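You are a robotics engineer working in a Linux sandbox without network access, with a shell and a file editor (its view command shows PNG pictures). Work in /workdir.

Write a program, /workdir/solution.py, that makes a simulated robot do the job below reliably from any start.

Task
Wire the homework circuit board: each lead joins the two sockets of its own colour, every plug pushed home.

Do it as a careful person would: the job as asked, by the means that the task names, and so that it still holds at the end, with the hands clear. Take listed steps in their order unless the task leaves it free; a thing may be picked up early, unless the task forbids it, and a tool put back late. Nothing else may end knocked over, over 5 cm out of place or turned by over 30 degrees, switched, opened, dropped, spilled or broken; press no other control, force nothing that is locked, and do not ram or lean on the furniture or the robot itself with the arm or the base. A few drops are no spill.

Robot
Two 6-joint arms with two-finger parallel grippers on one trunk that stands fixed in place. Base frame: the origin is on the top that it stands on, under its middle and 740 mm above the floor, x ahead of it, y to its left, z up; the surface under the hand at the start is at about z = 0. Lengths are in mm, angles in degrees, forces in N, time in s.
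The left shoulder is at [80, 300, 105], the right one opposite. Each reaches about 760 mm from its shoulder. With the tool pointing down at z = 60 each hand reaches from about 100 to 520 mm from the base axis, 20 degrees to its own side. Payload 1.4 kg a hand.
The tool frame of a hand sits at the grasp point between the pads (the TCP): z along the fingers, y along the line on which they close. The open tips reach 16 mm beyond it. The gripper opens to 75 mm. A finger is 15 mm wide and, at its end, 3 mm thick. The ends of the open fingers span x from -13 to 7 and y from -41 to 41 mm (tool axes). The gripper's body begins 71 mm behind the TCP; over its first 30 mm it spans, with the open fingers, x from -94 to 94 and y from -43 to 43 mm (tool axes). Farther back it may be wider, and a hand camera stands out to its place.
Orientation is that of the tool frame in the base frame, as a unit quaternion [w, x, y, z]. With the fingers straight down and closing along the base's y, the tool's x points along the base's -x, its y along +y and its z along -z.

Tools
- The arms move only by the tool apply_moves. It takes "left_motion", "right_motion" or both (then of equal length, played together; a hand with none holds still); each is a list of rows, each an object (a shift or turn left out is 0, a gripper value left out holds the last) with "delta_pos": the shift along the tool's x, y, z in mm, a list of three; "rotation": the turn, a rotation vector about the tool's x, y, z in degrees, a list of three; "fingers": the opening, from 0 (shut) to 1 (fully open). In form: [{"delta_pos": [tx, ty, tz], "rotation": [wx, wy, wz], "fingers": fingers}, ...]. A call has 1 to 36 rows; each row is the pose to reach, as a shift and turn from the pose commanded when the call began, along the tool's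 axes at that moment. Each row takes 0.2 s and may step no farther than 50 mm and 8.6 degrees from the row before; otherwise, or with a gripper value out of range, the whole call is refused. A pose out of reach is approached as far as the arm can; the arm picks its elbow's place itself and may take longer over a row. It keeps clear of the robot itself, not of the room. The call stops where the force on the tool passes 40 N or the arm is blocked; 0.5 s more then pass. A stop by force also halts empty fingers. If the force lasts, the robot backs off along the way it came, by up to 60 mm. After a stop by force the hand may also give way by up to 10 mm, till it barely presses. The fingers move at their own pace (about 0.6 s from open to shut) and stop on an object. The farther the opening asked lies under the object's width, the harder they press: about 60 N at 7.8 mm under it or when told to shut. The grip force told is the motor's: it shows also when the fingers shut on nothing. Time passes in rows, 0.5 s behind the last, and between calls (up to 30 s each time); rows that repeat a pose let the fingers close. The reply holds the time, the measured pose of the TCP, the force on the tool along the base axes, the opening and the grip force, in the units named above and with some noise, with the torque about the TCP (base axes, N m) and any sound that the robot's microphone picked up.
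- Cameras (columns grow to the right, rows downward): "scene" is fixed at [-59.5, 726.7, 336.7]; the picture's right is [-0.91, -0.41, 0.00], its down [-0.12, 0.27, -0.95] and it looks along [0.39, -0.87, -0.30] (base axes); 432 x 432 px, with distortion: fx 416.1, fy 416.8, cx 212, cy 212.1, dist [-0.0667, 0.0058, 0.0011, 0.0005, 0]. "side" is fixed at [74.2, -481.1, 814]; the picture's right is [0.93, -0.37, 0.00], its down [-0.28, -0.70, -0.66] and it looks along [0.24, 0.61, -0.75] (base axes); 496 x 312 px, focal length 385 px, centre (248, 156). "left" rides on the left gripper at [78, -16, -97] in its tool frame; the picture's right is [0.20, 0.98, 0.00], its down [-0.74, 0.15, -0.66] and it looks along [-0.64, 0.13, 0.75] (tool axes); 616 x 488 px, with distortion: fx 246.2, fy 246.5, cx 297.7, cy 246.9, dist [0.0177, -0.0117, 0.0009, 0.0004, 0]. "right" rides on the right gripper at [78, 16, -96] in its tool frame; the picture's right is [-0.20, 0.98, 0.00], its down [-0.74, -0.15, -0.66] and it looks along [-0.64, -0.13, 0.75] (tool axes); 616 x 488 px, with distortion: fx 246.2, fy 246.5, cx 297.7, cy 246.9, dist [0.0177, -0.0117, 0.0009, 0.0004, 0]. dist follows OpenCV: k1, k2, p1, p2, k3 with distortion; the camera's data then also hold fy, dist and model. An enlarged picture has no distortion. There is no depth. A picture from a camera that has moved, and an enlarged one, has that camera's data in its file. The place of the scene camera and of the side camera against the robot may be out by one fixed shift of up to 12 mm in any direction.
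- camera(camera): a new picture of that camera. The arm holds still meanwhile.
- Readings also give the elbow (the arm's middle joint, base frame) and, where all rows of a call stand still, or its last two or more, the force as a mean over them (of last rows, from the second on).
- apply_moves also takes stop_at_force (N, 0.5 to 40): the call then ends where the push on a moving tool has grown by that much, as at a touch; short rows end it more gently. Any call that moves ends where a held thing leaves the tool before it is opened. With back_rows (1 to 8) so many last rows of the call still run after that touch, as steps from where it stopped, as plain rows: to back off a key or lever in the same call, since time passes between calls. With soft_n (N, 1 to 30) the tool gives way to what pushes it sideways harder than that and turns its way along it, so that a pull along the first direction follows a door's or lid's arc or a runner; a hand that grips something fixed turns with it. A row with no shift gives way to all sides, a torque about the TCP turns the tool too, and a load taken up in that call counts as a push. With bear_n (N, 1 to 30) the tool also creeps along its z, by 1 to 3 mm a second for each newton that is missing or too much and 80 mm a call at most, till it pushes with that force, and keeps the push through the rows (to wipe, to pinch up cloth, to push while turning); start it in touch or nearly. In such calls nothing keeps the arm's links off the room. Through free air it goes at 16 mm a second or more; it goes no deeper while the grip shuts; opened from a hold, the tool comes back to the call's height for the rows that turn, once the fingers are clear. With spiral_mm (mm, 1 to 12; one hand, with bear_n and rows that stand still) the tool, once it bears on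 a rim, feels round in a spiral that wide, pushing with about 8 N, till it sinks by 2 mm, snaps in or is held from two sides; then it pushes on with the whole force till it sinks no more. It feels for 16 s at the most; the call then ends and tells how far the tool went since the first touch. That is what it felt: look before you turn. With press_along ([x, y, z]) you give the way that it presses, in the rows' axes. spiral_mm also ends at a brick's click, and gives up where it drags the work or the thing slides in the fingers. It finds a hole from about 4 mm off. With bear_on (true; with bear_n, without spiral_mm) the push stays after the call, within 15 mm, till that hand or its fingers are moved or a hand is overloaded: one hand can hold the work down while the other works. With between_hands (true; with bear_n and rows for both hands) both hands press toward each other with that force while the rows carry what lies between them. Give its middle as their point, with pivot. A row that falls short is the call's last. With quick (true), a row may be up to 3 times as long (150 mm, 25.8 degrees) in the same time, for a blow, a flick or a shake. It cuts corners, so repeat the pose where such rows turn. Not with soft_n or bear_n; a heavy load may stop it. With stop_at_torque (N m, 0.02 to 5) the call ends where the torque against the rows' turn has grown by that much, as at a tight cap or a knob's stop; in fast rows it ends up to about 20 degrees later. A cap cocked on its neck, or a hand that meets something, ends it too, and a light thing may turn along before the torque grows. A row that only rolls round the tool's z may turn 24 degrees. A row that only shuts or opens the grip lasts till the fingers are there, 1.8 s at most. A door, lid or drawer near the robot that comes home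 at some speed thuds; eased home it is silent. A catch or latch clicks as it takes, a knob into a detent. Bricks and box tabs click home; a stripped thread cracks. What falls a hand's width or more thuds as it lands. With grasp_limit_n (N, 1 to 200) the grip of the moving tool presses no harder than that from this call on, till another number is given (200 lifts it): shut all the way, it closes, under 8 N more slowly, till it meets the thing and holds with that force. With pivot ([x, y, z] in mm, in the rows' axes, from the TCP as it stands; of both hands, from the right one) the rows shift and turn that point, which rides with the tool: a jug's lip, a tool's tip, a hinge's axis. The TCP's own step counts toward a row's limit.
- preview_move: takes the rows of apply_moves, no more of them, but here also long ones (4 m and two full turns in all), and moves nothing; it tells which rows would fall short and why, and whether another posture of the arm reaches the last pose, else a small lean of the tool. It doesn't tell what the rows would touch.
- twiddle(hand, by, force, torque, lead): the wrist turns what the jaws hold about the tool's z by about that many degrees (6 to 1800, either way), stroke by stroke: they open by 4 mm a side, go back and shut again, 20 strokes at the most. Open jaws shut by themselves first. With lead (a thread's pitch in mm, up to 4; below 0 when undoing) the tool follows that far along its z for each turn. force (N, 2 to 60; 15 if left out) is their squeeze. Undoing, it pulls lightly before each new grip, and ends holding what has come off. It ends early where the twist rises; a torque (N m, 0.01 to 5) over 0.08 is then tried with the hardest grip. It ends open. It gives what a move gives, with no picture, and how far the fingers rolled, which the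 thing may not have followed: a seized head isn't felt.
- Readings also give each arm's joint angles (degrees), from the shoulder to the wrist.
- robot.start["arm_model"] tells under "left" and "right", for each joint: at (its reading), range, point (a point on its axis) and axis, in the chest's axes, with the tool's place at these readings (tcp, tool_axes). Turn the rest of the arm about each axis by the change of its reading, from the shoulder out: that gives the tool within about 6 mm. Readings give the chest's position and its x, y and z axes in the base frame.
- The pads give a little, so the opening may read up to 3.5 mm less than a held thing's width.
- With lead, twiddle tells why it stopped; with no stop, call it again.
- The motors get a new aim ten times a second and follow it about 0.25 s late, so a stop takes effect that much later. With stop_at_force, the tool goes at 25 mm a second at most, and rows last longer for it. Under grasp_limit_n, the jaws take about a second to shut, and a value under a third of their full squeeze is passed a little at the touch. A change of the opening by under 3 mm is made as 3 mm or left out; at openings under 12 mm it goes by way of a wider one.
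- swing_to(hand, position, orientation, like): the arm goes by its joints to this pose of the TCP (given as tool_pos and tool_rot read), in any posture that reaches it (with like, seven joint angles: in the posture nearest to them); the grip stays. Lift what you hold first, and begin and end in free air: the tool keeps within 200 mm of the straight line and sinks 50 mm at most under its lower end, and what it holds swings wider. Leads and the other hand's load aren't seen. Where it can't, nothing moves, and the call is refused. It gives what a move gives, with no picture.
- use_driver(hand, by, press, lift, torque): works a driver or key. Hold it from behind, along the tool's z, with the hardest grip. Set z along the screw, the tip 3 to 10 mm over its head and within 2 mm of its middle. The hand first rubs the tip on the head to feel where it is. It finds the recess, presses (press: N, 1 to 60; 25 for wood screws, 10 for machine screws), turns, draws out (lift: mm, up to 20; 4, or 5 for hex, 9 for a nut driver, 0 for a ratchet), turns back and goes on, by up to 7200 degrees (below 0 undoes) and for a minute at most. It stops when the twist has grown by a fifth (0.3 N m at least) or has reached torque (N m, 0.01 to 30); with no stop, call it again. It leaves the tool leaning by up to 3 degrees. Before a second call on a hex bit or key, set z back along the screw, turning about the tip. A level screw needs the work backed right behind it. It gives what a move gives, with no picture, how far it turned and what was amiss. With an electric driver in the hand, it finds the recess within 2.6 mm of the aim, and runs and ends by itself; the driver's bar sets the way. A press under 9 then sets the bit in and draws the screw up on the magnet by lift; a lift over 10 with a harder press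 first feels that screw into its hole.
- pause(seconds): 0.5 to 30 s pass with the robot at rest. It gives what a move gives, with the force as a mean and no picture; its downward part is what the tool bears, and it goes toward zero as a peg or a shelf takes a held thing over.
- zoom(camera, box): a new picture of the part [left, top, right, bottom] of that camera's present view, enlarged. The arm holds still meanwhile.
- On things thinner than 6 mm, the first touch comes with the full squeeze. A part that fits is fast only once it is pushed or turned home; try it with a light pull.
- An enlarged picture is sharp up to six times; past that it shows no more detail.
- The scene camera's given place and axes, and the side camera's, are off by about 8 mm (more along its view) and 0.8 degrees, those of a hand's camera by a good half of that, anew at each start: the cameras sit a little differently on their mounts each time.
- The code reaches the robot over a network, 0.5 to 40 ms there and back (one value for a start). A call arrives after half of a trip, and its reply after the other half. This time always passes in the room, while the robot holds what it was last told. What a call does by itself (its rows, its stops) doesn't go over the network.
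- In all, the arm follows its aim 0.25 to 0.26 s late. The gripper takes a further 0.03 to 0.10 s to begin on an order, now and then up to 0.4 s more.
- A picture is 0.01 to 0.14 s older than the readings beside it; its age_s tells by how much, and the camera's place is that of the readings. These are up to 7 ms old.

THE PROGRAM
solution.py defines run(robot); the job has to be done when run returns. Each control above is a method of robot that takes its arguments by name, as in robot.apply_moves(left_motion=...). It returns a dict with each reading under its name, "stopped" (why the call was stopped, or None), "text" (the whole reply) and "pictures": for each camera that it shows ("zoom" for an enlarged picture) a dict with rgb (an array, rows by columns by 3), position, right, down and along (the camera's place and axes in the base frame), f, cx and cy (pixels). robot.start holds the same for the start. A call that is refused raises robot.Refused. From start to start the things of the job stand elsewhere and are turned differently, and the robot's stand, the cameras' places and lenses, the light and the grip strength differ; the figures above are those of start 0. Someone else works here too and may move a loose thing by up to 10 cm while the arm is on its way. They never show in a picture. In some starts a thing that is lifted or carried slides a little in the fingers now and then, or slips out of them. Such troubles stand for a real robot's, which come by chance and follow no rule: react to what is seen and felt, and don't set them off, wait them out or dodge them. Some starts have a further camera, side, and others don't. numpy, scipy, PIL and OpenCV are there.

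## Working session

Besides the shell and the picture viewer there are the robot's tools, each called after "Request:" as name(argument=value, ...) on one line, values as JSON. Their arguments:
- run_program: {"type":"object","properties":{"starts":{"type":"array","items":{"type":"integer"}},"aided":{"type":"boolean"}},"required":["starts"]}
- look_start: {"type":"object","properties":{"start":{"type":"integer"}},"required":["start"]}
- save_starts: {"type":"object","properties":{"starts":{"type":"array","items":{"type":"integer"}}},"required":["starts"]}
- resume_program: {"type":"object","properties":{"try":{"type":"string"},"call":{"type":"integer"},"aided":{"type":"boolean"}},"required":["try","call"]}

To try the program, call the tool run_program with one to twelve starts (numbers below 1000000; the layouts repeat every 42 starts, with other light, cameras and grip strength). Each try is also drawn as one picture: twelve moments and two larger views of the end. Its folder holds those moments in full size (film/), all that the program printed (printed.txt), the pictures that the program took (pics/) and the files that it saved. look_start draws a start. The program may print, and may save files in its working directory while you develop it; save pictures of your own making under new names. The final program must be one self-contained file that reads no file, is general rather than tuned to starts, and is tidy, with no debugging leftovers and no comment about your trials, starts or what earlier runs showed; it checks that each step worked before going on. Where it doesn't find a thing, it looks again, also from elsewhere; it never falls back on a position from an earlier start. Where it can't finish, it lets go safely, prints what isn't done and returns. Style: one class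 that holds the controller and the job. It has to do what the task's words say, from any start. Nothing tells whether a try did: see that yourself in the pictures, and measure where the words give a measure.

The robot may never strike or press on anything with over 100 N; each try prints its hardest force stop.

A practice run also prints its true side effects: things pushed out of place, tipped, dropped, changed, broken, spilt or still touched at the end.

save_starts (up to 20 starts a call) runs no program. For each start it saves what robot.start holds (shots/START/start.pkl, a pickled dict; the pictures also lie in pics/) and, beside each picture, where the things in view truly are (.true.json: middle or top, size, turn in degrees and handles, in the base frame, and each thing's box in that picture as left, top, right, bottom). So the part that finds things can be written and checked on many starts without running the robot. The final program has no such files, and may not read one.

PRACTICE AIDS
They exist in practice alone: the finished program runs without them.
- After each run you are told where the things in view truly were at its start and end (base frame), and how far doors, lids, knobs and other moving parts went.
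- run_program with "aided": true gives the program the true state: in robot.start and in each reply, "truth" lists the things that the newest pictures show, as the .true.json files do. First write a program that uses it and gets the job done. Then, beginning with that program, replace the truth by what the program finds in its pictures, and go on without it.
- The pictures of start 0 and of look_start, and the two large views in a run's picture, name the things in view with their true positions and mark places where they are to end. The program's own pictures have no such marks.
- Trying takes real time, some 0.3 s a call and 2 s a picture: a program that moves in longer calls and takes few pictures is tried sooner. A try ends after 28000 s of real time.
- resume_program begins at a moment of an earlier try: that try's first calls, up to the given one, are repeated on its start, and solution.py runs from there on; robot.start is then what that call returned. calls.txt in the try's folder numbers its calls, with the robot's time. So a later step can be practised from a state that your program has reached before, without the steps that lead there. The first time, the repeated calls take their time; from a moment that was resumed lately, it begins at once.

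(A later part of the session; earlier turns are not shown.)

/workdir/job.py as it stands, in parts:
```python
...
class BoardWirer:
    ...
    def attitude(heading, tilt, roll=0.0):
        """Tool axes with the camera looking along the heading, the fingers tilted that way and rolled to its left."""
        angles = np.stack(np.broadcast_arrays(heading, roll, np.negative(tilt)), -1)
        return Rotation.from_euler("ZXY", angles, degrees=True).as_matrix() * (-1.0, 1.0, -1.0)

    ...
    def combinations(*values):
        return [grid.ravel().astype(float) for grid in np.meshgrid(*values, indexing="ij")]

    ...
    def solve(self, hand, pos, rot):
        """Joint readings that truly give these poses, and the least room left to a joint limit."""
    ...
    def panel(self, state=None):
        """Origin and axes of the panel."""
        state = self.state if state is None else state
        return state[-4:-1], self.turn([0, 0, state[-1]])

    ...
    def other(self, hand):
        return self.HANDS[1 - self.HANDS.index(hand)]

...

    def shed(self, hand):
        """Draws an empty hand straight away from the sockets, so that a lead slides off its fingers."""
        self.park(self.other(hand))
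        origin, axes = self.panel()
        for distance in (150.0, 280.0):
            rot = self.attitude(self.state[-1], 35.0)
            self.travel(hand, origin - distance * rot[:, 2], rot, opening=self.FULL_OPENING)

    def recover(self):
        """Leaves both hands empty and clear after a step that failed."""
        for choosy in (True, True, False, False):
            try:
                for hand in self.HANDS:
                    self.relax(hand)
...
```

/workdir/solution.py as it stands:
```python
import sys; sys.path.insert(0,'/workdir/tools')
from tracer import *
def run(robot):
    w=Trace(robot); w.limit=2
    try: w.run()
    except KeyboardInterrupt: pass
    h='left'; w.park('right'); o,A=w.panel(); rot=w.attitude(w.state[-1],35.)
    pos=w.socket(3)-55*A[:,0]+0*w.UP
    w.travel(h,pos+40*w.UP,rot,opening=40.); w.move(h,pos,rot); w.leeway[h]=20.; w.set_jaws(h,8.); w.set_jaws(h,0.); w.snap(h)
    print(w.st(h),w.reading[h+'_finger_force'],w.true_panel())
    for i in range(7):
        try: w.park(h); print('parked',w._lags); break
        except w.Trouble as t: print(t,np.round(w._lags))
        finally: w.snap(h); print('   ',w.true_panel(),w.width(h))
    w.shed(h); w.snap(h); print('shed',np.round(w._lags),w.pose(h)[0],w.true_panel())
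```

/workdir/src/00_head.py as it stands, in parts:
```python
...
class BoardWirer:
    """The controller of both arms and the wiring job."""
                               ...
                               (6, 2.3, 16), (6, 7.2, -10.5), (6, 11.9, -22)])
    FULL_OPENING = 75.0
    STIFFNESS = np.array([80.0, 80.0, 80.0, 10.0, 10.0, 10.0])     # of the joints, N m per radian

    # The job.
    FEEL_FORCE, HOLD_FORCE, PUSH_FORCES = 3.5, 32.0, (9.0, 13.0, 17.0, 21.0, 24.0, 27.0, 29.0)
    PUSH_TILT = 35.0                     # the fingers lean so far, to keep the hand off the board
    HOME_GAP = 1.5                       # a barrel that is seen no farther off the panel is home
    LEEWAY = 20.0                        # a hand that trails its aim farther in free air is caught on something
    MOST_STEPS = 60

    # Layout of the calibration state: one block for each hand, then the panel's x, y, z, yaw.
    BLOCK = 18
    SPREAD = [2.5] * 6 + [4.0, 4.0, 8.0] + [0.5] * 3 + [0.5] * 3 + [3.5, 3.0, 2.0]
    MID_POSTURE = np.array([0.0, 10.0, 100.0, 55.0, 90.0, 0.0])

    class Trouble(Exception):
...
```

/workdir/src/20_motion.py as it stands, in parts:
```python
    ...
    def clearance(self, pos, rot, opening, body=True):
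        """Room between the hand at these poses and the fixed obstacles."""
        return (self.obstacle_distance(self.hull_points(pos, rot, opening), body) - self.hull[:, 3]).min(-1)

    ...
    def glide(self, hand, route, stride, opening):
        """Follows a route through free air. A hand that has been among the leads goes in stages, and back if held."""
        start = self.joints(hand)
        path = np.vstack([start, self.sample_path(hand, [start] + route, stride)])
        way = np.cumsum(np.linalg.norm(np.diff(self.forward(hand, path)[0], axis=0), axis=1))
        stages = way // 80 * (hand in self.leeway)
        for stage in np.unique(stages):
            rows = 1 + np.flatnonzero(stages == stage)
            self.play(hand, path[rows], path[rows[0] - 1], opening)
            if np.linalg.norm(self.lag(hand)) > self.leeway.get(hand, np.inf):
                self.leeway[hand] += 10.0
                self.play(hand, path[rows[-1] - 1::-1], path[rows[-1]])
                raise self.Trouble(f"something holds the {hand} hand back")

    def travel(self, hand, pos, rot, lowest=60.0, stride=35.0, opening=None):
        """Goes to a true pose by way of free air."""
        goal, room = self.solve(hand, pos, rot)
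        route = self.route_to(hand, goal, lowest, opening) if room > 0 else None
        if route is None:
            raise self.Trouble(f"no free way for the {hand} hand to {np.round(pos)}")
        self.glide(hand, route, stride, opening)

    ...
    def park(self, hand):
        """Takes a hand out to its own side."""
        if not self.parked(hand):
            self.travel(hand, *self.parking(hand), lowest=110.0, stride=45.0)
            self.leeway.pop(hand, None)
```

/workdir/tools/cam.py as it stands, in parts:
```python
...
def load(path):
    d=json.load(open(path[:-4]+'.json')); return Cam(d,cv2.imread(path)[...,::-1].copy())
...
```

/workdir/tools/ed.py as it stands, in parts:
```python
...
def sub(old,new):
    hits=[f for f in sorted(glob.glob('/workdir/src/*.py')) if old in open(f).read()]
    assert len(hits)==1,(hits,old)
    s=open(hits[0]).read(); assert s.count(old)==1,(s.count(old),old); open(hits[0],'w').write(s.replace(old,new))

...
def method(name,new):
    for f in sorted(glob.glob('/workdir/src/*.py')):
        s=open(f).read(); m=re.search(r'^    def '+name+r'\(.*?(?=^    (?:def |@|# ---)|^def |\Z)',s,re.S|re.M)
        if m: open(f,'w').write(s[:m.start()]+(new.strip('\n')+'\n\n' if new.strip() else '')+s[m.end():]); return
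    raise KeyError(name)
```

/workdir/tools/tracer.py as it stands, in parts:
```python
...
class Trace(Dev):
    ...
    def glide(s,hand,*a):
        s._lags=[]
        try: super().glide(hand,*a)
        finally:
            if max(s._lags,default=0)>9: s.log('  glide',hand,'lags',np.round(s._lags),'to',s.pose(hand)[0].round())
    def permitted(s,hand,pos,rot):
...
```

```bash
cd /workdir && cat tools/dev.py tools/ed.py tools/build.sh; ls shots | tr '\n' ' '; cat src/10_geom.py
```

```text
"""dev helpers (not part of the final program)"""
import sys, time, pickle, traceback
import numpy as np
sys.path.insert(0,'/workdir'); sys.path.insert(0,'/workdir/tools')
np.set_printoptions(precision=1,suppress=True,linewidth=170)
from job import BoardWirer
class Dev(BoardWirer):
    def __init__(s,robot):
        s.truth={}; s.views=[]; s.ncall=0
        outer=s
        class Wrap:
            start=robot.start; Refused=robot.Refused
            def __getattr__(w,name):
                f=getattr(robot,name)
                def g(**k):
                    outer.ncall+=1
                    r=f(**k); outer.note(r); return r
                return g
        s.note(robot.start)
        super().__init__(Wrap())
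    def note(s,r):
        if 'truth' in r and r['truth']:
            t=r['truth']; t=t['things'] if isinstance(t,dict) else t
            s.last_truth=t
            for th in t:
                if 'circuit board' in th['name']: s.truth['board']=th
    def true_panel(s):
        b=s.truth.get('board')
        if b is None: return None
        yaw=b['yaw']+90; return np.r_[b['centre'][:2],44.]+s.turn([0,0,yaw])@[-50,0,0],yaw
    def true_plugs(s):
        out=[]
        for th in getattr(s,'last_truth',[]):
            if 'banana' in th['name']:
                d=s.towards(np.array(th['yaw']+90.)); out.append((th['name'].split()[0],np.array(th['centre'])-4*d,d,th['tilt']))
        return out
    def report(s,tag=''):
        tp=s.true_panel(); sd=np.sqrt(np.diag(s.cov))
        print(f'[{s.ncall}] {tag} panel',s.state[-4:],'sd',sd[-4:],'true',tp)
        for i,h in enumerate(s.HANDS):
            b=s.state[i*18:i*18+18]; print('   ',h,'off',b[:6],'cam',b[6:9],b[9:12],'sag',b[12:15],'base',b[15:18],'| sd',sd[i*18:i*18+12])
import glob
def sub(old,new):
    hits=[f for f in sorted(glob.glob('/workdir/src/*.py')) if old in open(f).read()]
    assert len(hits)==1,(hits,old)
    s=open(hits[0]).read(); assert s.count(old)==1,(s.count(old),old); open(hits[0],'w').write(s.replace(old,new))

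import re
def method(name,new):
    for f in sorted(glob.glob('/workdir/src/*.py')):
        s=open(f).read(); m=re.search(r'^    def '+name+r'\(.*?(?=^    (?:def |@|# ---)|^def |\Z)',s,re.S|re.M)
        if m: open(f,'w').write(s[:m.start()]+(new.strip('\n')+'\n\n' if new.strip() else '')+s[m.end():]); return
    raise KeyError(name)
#!/bin/bash
cd /workdir; cat src/[0-9]*.py > job.py
0 1 10 11 12 13 14 15 16 17 18 19 2 20 21 22 23 24 25 26 27 28 29 3 4 5 6 7 8 9     # ------------------------------------------------------------------ geometry

    @staticmethod
    def turn(vector):
        """Rotation matrices from rotation vectors in degrees."""
        return Rotation.from_rotvec(np.radians(vector)).as_matrix()

    @staticmethod
    def turn_vector(matrix):
        return np.degrees(Rotation.from_matrix(matrix).as_rotvec())

    @staticmethod
    def unit(vector):
        return vector / (np.linalg.norm(vector, axis=-1, keepdims=True) + 1e-12)

    @staticmethod
    def bearing(vector):
        return np.degrees(np.arctan2(vector[..., 1], vector[..., 0]))

    @staticmethod
    def towards(bearing):
        angle = np.radians(bearing)
        return np.stack([np.cos(angle), np.sin(angle), 0 * angle], -1)

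    @staticmethod
    def wrap(angle):
        return (angle + 180.0) % 360.0 - 180.0

    @staticmethod
    def attitude(heading, tilt, roll=0.0):
        """Tool axes with the camera looking along the heading, the fingers tilted that way and rolled to its left."""
        angles = np.stack(np.broadcast_arrays(heading, roll, np.negative(tilt)), -1)
        return Rotation.from_euler("ZXY", angles, degrees=True).as_matrix() * (-1.0, 1.0, -1.0)

    @staticmethod
    def combinations(*values):
        return [grid.ravel().astype(float) for grid in np.meshgrid(*values, indexing="ij")]

    @classmethod
    def align(cls, start, goal):
        """The least rotation that takes one unit vector to another."""
        normal = np.cross(start, goal)
        return cls.turn(cls.unit(normal) * np.degrees(np.arctan2(np.linalg.norm(normal), start @ goal)))

    @staticmethod
    def jacobian(function, at, step=1e-3):
        value = function(at)
        return value, np.stack([(function(at + step * e) - value) / step for e in np.eye(len(at))], -1)

    # ------------------------------------------------------------------ arm model

    def build_chain(self, hand):
        model = self.robot.start["arm_model"][hand]
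        chest = np.array(self.robot.start["chest position"])
        axes = self.unit(np.array(model["axis"])[self.JOINTS])
        skews = np.array([np.cross(np.eye(3), axis) for axis in axes])
        points, tcp = np.array(model["point"])[self.JOINTS] + chest, np.array(model["tcp"]) + chest
        return SimpleNamespace(
            at=np.array(model["at"])[self.JOINTS], limits=np.array(model["range"])[self.JOINTS], points=points,
            axes=axes, skews=skews, squares=skews @ skews, tcp=tcp, levers=np.cross(axes, tcp - points),
            tool=Rotation.from_matrix(np.array(model["tool_axes"]).T).as_matrix())

    def forward(self, hand, joints, links=False):
        """Tool poses for joint angles of shape (..., 6); with links, also the joints' places and axes."""
        chain = self.chains[hand]
        angles = np.radians(joints - chain.at)[..., None, None]
        turns = np.eye(3) + np.sin(angles) * chain.skews + (1 - np.cos(angles)) * chain.squares
        rot, shift, places, axes = np.eye(3), np.zeros(np.shape(joints)[:-1] + (3,)), [], []
        for i, point in enumerate(chain.points):
            places.append(rot @ point + shift)
            rot = rot @ turns[..., i, :, :]
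            shift = places[-1] - rot @ point
            axes.append(rot @ chain.axes[i])
        pose = rot @ chain.tcp + shift, rot @ chain.tool
        return pose + (np.stack(places, -2), np.stack(axes, -2)) if links else pose

    def inverse(self, hand, pos, rot, guess=None, rounds=20):
        """Joint angles for tool poses, whatever the limits, and how far they miss the poses."""
        chain = self.chains[hand]
        pos, rot = np.asarray(pos, float), np.asarray(rot, float)
        if guess is None:
            swing = self.bearing(pos + rot @ [-44.0, 0.0, -166.0] - chain.points[0])
            heading = self.bearing(rot[..., 1]) - 90.0
            guess = self.MID_POSTURE + np.zeros(pos.shape[:-1] + (6,))
            guess[..., 0] = swing * np.sign(chain.axes[0, 2])
            guess[..., 5] = self.wrap(heading - swing) * np.sign(chain.axes[5, 2])
        joints = np.array(guess, float)
        for _ in range(rounds):
            now, axes_now, places, axes = self.forward(hand, joints, links=True)
            twist = Rotation.from_matrix(rot @ np.swapaxes(axes_now, -1, -2)).as_rotvec()
            error = np.concatenate([pos - now, 200 * twist], -1)
            miss = np.linalg.norm(error, axis=-1)
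            if miss.max() < 0.005:
                break
            jac = np.concatenate([np.cross(axes, now[..., None, :] - places), 200 * axes], -1)
            step = np.linalg.solve(jac @ np.swapaxes(jac, -1, -2) + 30 * np.eye(6), jac @ error[..., None])
            step = np.degrees(step[..., 0])
            joints += step / np.maximum(1, np.abs(step).max(-1, keepdims=True) / 25)
            joints[..., 2] = np.maximum(joints[..., 2], 12.0)
        return joints, miss

    def errors(self, hand, state=None):
        """The calibrated errors of one arm and its camera. In the start posture the TCP is read about right."""
        block = (self.state if state is None else state)[self.HANDS.index(hand) * self.BLOCK:]
        return SimpleNamespace(offsets=block[:6], camera_shift=block[6:9], camera_turn=block[9:12],
                               sag=np.r_[0, block[12:15], 0, 0] / 50,
                               shift=block[15:18] - np.radians(block[:6]) @ self.chains[hand].levers)

    def faded(self, hand, joints, shift):
        """What is left of an arm's error of place at these postures: it fades where the arm is stretched."""
        pos, _, places, axes = self.forward(hand, joints, links=True)
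        jac = np.concatenate([np.cross(axes, pos[..., None, :] - places), 200 * axes], -1)
        turns = np.linalg.solve(jac @ np.swapaxes(jac, -1, -2) + np.eye(6), jac[..., :3] @ shift[:, None])
        return shift / np.maximum(np.degrees(np.abs(turns).max(-2)) / 9.0, 1.0)

    def true_pose(self, hand, joints, state=None, links=False):
        """Where the tool truly is at these joint readings."""
        error = self.errors(hand, state)
        pos, *rest = self.forward(hand, joints + error.offsets + error.sag * (joints - self.MID_POSTURE), links)
        return (pos + self.faded(hand, joints, error.shift), *rest)

    def solve(self, hand, pos, rot):
        """Joint readings that truly give these poses, and the least room left to a joint limit."""
        error, true = self.errors(hand), None
        shift = error.shift
        for _ in range(5):
            true, miss = self.inverse(hand, pos - shift, rot, true, 20 if true is None else 3)
            joints = (true - error.offsets + error.sag * self.MID_POSTURE) / (1 + error.sag)
            change = self.faded(hand, joints, error.shift) - shift
            shift = shift + 0.8 * change
            if np.abs(change).max() < 0.2 and miss.max() < 0.5:
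                break
        return joints, np.where(miss < 0.5, self.room(hand, joints), -90.0)

    def room(self, hand, joints):
        limits = self.chains[hand].limits
        room = np.minimum(joints - limits[:, 0], limits[:, 1] - joints)
        room[..., 2] = np.minimum(room[..., 2] - 20, (joints[..., 2] - 21) / 2.2)   # the elbow is best half bent
        return room.min(-1)

    def strain(self, hand, joints, force, point):
        """How far past their place the joints must be aimed to exert a force at a point, both in tool axes."""
        pos, rot, places, axes = self.forward(hand, joints, links=True)
        levers = np.cross(axes, (pos + rot @ point)[..., None, :] - places) / 1000
        return np.degrees((levers @ rot @ force[..., None])[..., 0] / self.STIFFNESS)

    def strength(self, hand, joints, direction, point):
        """The force that an arm can exert before it trails its aim so far that it counts as blocked."""
        strain = self.strain(hand, joints, direction, point)
        (pos, rot), (aim, aim_rot) = self.forward(hand, joints), self.forward(hand, joints + strain)
        turn = np.linalg.norm(self.turn_vector(aim_rot @ np.swapaxes(rot, -1, -2)), axis=-1)
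        return 1 / np.max([np.linalg.norm(aim - pos, axis=-1) / 190, np.abs(strain).max(-1) / 28, turn / 45], axis=0)

    def read_pose(self, hand):
        w, x, y, z = self.reading[hand + "_tool_rot"]
        return np.array(self.reading[hand + "_tool_pos"]), Rotation.from_quat([x, y, z, w]).as_matrix()

    def joints(self, hand):
        """The present joint readings, refined by the finer reading of the tool's pose."""
        rough = np.array(self.reading[hand + "_joint angles"])[self.JOINTS]
        return self.inverse(hand, *self.read_pose(hand), rough)[0]

    def pose(self, hand):
        return self.true_pose(hand, self.joints(hand))

    def width(self, hand):
        return self.reading[hand + "_width"]

    def panel(self, state=None):
        """Origin and axes of the panel."""
        state = self.state if state is None else state
        return state[-4:-1], self.turn([0, 0, state[-1]])

    def socket(self, index):
        origin, axes = self.panel()
        return origin + axes @ self.SOCKETS[index]

    def other(self, hand):
        return self.HANDS[1 - self.HANDS.index(hand)]
```

```bash
cd /workdir && cat > /tmp/e1.py <<'EOF'
import sys; sys.path.insert(0,'tools')
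from ed import *
method('shed','''
    def shed(self, hand):
        """Draws an empty hand straight away from the sockets, so that a lead slides off its fingers."""
        self.park(self.other(hand))
        turn, tilt = self.combinations(range(-60, 61, 15), range(30, 66, 7))
        rot = self.attitude(self.state[-1] + turn, tilt)
        places = [self.panel()[0] - distance * rot[:, :, 2] for distance in (130.0, 250.0)]
        room = np.min([np.minimum(self.solve(hand, pos, rot)[1], self.clearance(pos, rot, self.FULL_OPENING) / 3)
                       for pos in places], axis=0)
        best = np.argmax(np.minimum(room, 12) - tilt / 10 - np.abs(turn) / 30)
        for pos in places:
            self.travel(hand, pos[best], rot[best], opening=self.FULL_OPENING)
''')
sub("stages = way // 80 * (hand in self.leeway)","stages = way // 60 * (hand in self.leeway)")
sub("self.leeway[hand] += 10.0","self.leeway[hand] += 4.0")
sub("LEEWAY = 20.0 ","LEEWAY = 16.0 ")
EOF
python3 /tmp/e1.py && bash tools/build.sh && sed -i 's/if max(s._lags,default=0)>9: s.log/if len(s._lags)>1 or max(s._lags,default=0)>9: s.log/' tools/tracer.py && cat > /tmp/t1.py <<'EOF'
import sys,pickle,glob; sys.path.insert(0,'/workdir/tools')
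from dev import *
for d in sorted(glob.glob('/workdir/runs/02[357]*')):
    try: pts=pickle.load(open(d+'/points.pkl','rb'))
    except: continue
    class R: start=pts[0]['start']; Refused=Exception
    s=BoardWirer(R()); n=max(pts); s.state=pts[n]['state']; s.board_known=True; s.seated=set(range(8))
    out=[]
    for hand in s.HANDS:
        turn, tilt = s.combinations(range(-60, 61, 15), range(30, 66, 7))
        rot = s.attitude(s.state[-1] + turn, tilt)
        places = [s.panel()[0] - distance * rot[:, :, 2] for distance in (130.0, 250.0)]
        room = np.min([np.minimum(s.solve(hand, pos, rot)[1], s.clearance(pos, rot, s.FULL_OPENING) / 3) for pos in places], axis=0)
        b = np.argmax(np.minimum(room, 12) - tilt / 10 - np.abs(turn) / 30)
        out.append(f'{hand} turn {turn[b]:.0f} tilt {tilt[b]:.0f} room {room[b]:.0f}')
    print(d.split('/')[-1],s.state[-4:].round(),*out)
EOF
python3 /tmp/t1.py
```

```text
023_start10 [337.  37.  44.   9.] left turn -30 tilt 37 room 13 right turn 45 tilt 30 room 12
023_start11 [468.  70.  44.   1.] left turn -15 tilt 30 room 16 right turn 15 tilt 37 room 14
023_start2 [400. 156.  44.   6.] left turn -15 tilt 37 room 15 right turn 30 tilt 37 room 20
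023_start4 [397. 160.  44.  11.] left turn -15 tilt 37 room 13 right turn 30 tilt 37 room 18
023_start6 [391. 122.  44.  -8.] left turn 0 tilt 37 room 13 right turn 30 tilt 37 room 14
023_start7 [411. 105.  44.  -6.] left turn 0 tilt 37 room 15 right turn 30 tilt 37 room 18
023_start8 [390. 157.  44.   4.] left turn -15 tilt 37 room 15 right turn 30 tilt 37 room 18
023_start9 [413. 110.  44.   1.] left turn -30 tilt 30 room 14 right turn 30 tilt 37 room 21
025_start12 [405. 153.  44.  10.] left turn -15 tilt 37 room 15 right turn 15 tilt 37 room 17
025_start13 [425. 118.  44.  16.] left turn -15 tilt 37 room 12 right turn 15 tilt 37 room 21
025_start14 [406. 131.  44.  12.] left turn -30 tilt 30 room 12 right turn 15 tilt 37 room 16
025_start15 [445. 163.  44.  -5.] left turn 0 tilt 30 room 13 right turn 45 tilt 37 room 15
025_start16 [404.  84.  44.  10.] left turn -15 tilt 37 room 13 right turn 15 tilt 37 room 19
025_start17 [404.  95.  44.  13.] left turn -30 tilt 30 room 12 right turn 15 tilt 37 room 22
025_start18 [413. 140.  44.  15.] left turn -15 tilt 37 room 12 right turn 15 tilt 37 room 19
025_start19 [414. 149.  44.  12.] left turn -30 tilt 30 room 14 right turn 15 tilt 37 room 13
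025_start20 [469.  79.  44.   4.] left turn -30 tilt 30 room 12 right turn 15 tilt 37 room 16
025_start21 [429.  65.  45.   2.] left turn -15 tilt 37 room 16 right turn 30 tilt 30 room 12
027_start0 [474. 109.  43.   8.] left turn -15 tilt 30 room 13 right turn 15 tilt 37 room 16
027_start1 [420. 130.  44. -17.] left turn 0 tilt 30 room 12 right turn 45 tilt 37 room 15
027_start22 [395. 160.  45.   4.] left turn -15 tilt 37 room 16 right turn 30 tilt 37 room 16
027_start23 [414.  67.  44.   2.] left turn -15 tilt 30 room 13 right turn 15 tilt 37 room 16
027_start24 [368. 151.  44.  -1.] left turn -15 tilt 37 room 14 right turn 30 tilt 37 room 14
027_start25 [425.  55.  44. -13.] left turn 0 tilt 37 room 18 right turn 30 tilt 37 room 16
027_start26 [368.  30.  44.  13.] left turn -30 tilt 37 room 14 right turn 30 tilt 30 room 12
027_start27 [426. 178.  44.  -5.] left turn -15 tilt 30 room 12 right turn 45 tilt 37 room 14
027_start28 [419. 121.  44.  -3.] left turn -15 tilt 30 room 13 right turn 30 tilt 37 room 20
027_start29 [380.  95.  44.   7.] left turn -15 tilt 37 room 12 right turn 15 tilt 37 room 17
027_start3 [429.  73.  44.  -6.] left turn -15 tilt 30 room 14 right turn 30 tilt 37 room 18
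027_start5 [401. 153.  44.   0.] left turn -15 tilt 37 room 18 right turn 30 tilt 37 room 14
```

```bash
cd /workdir && cp tools/stub.py solution.py && cat solution.py
```

```text
import sys; sys.path.insert(0,'/workdir/tools')
from tracer import *
def run(robot):
    w=Trace(robot); w.patience=12; w.go()
```

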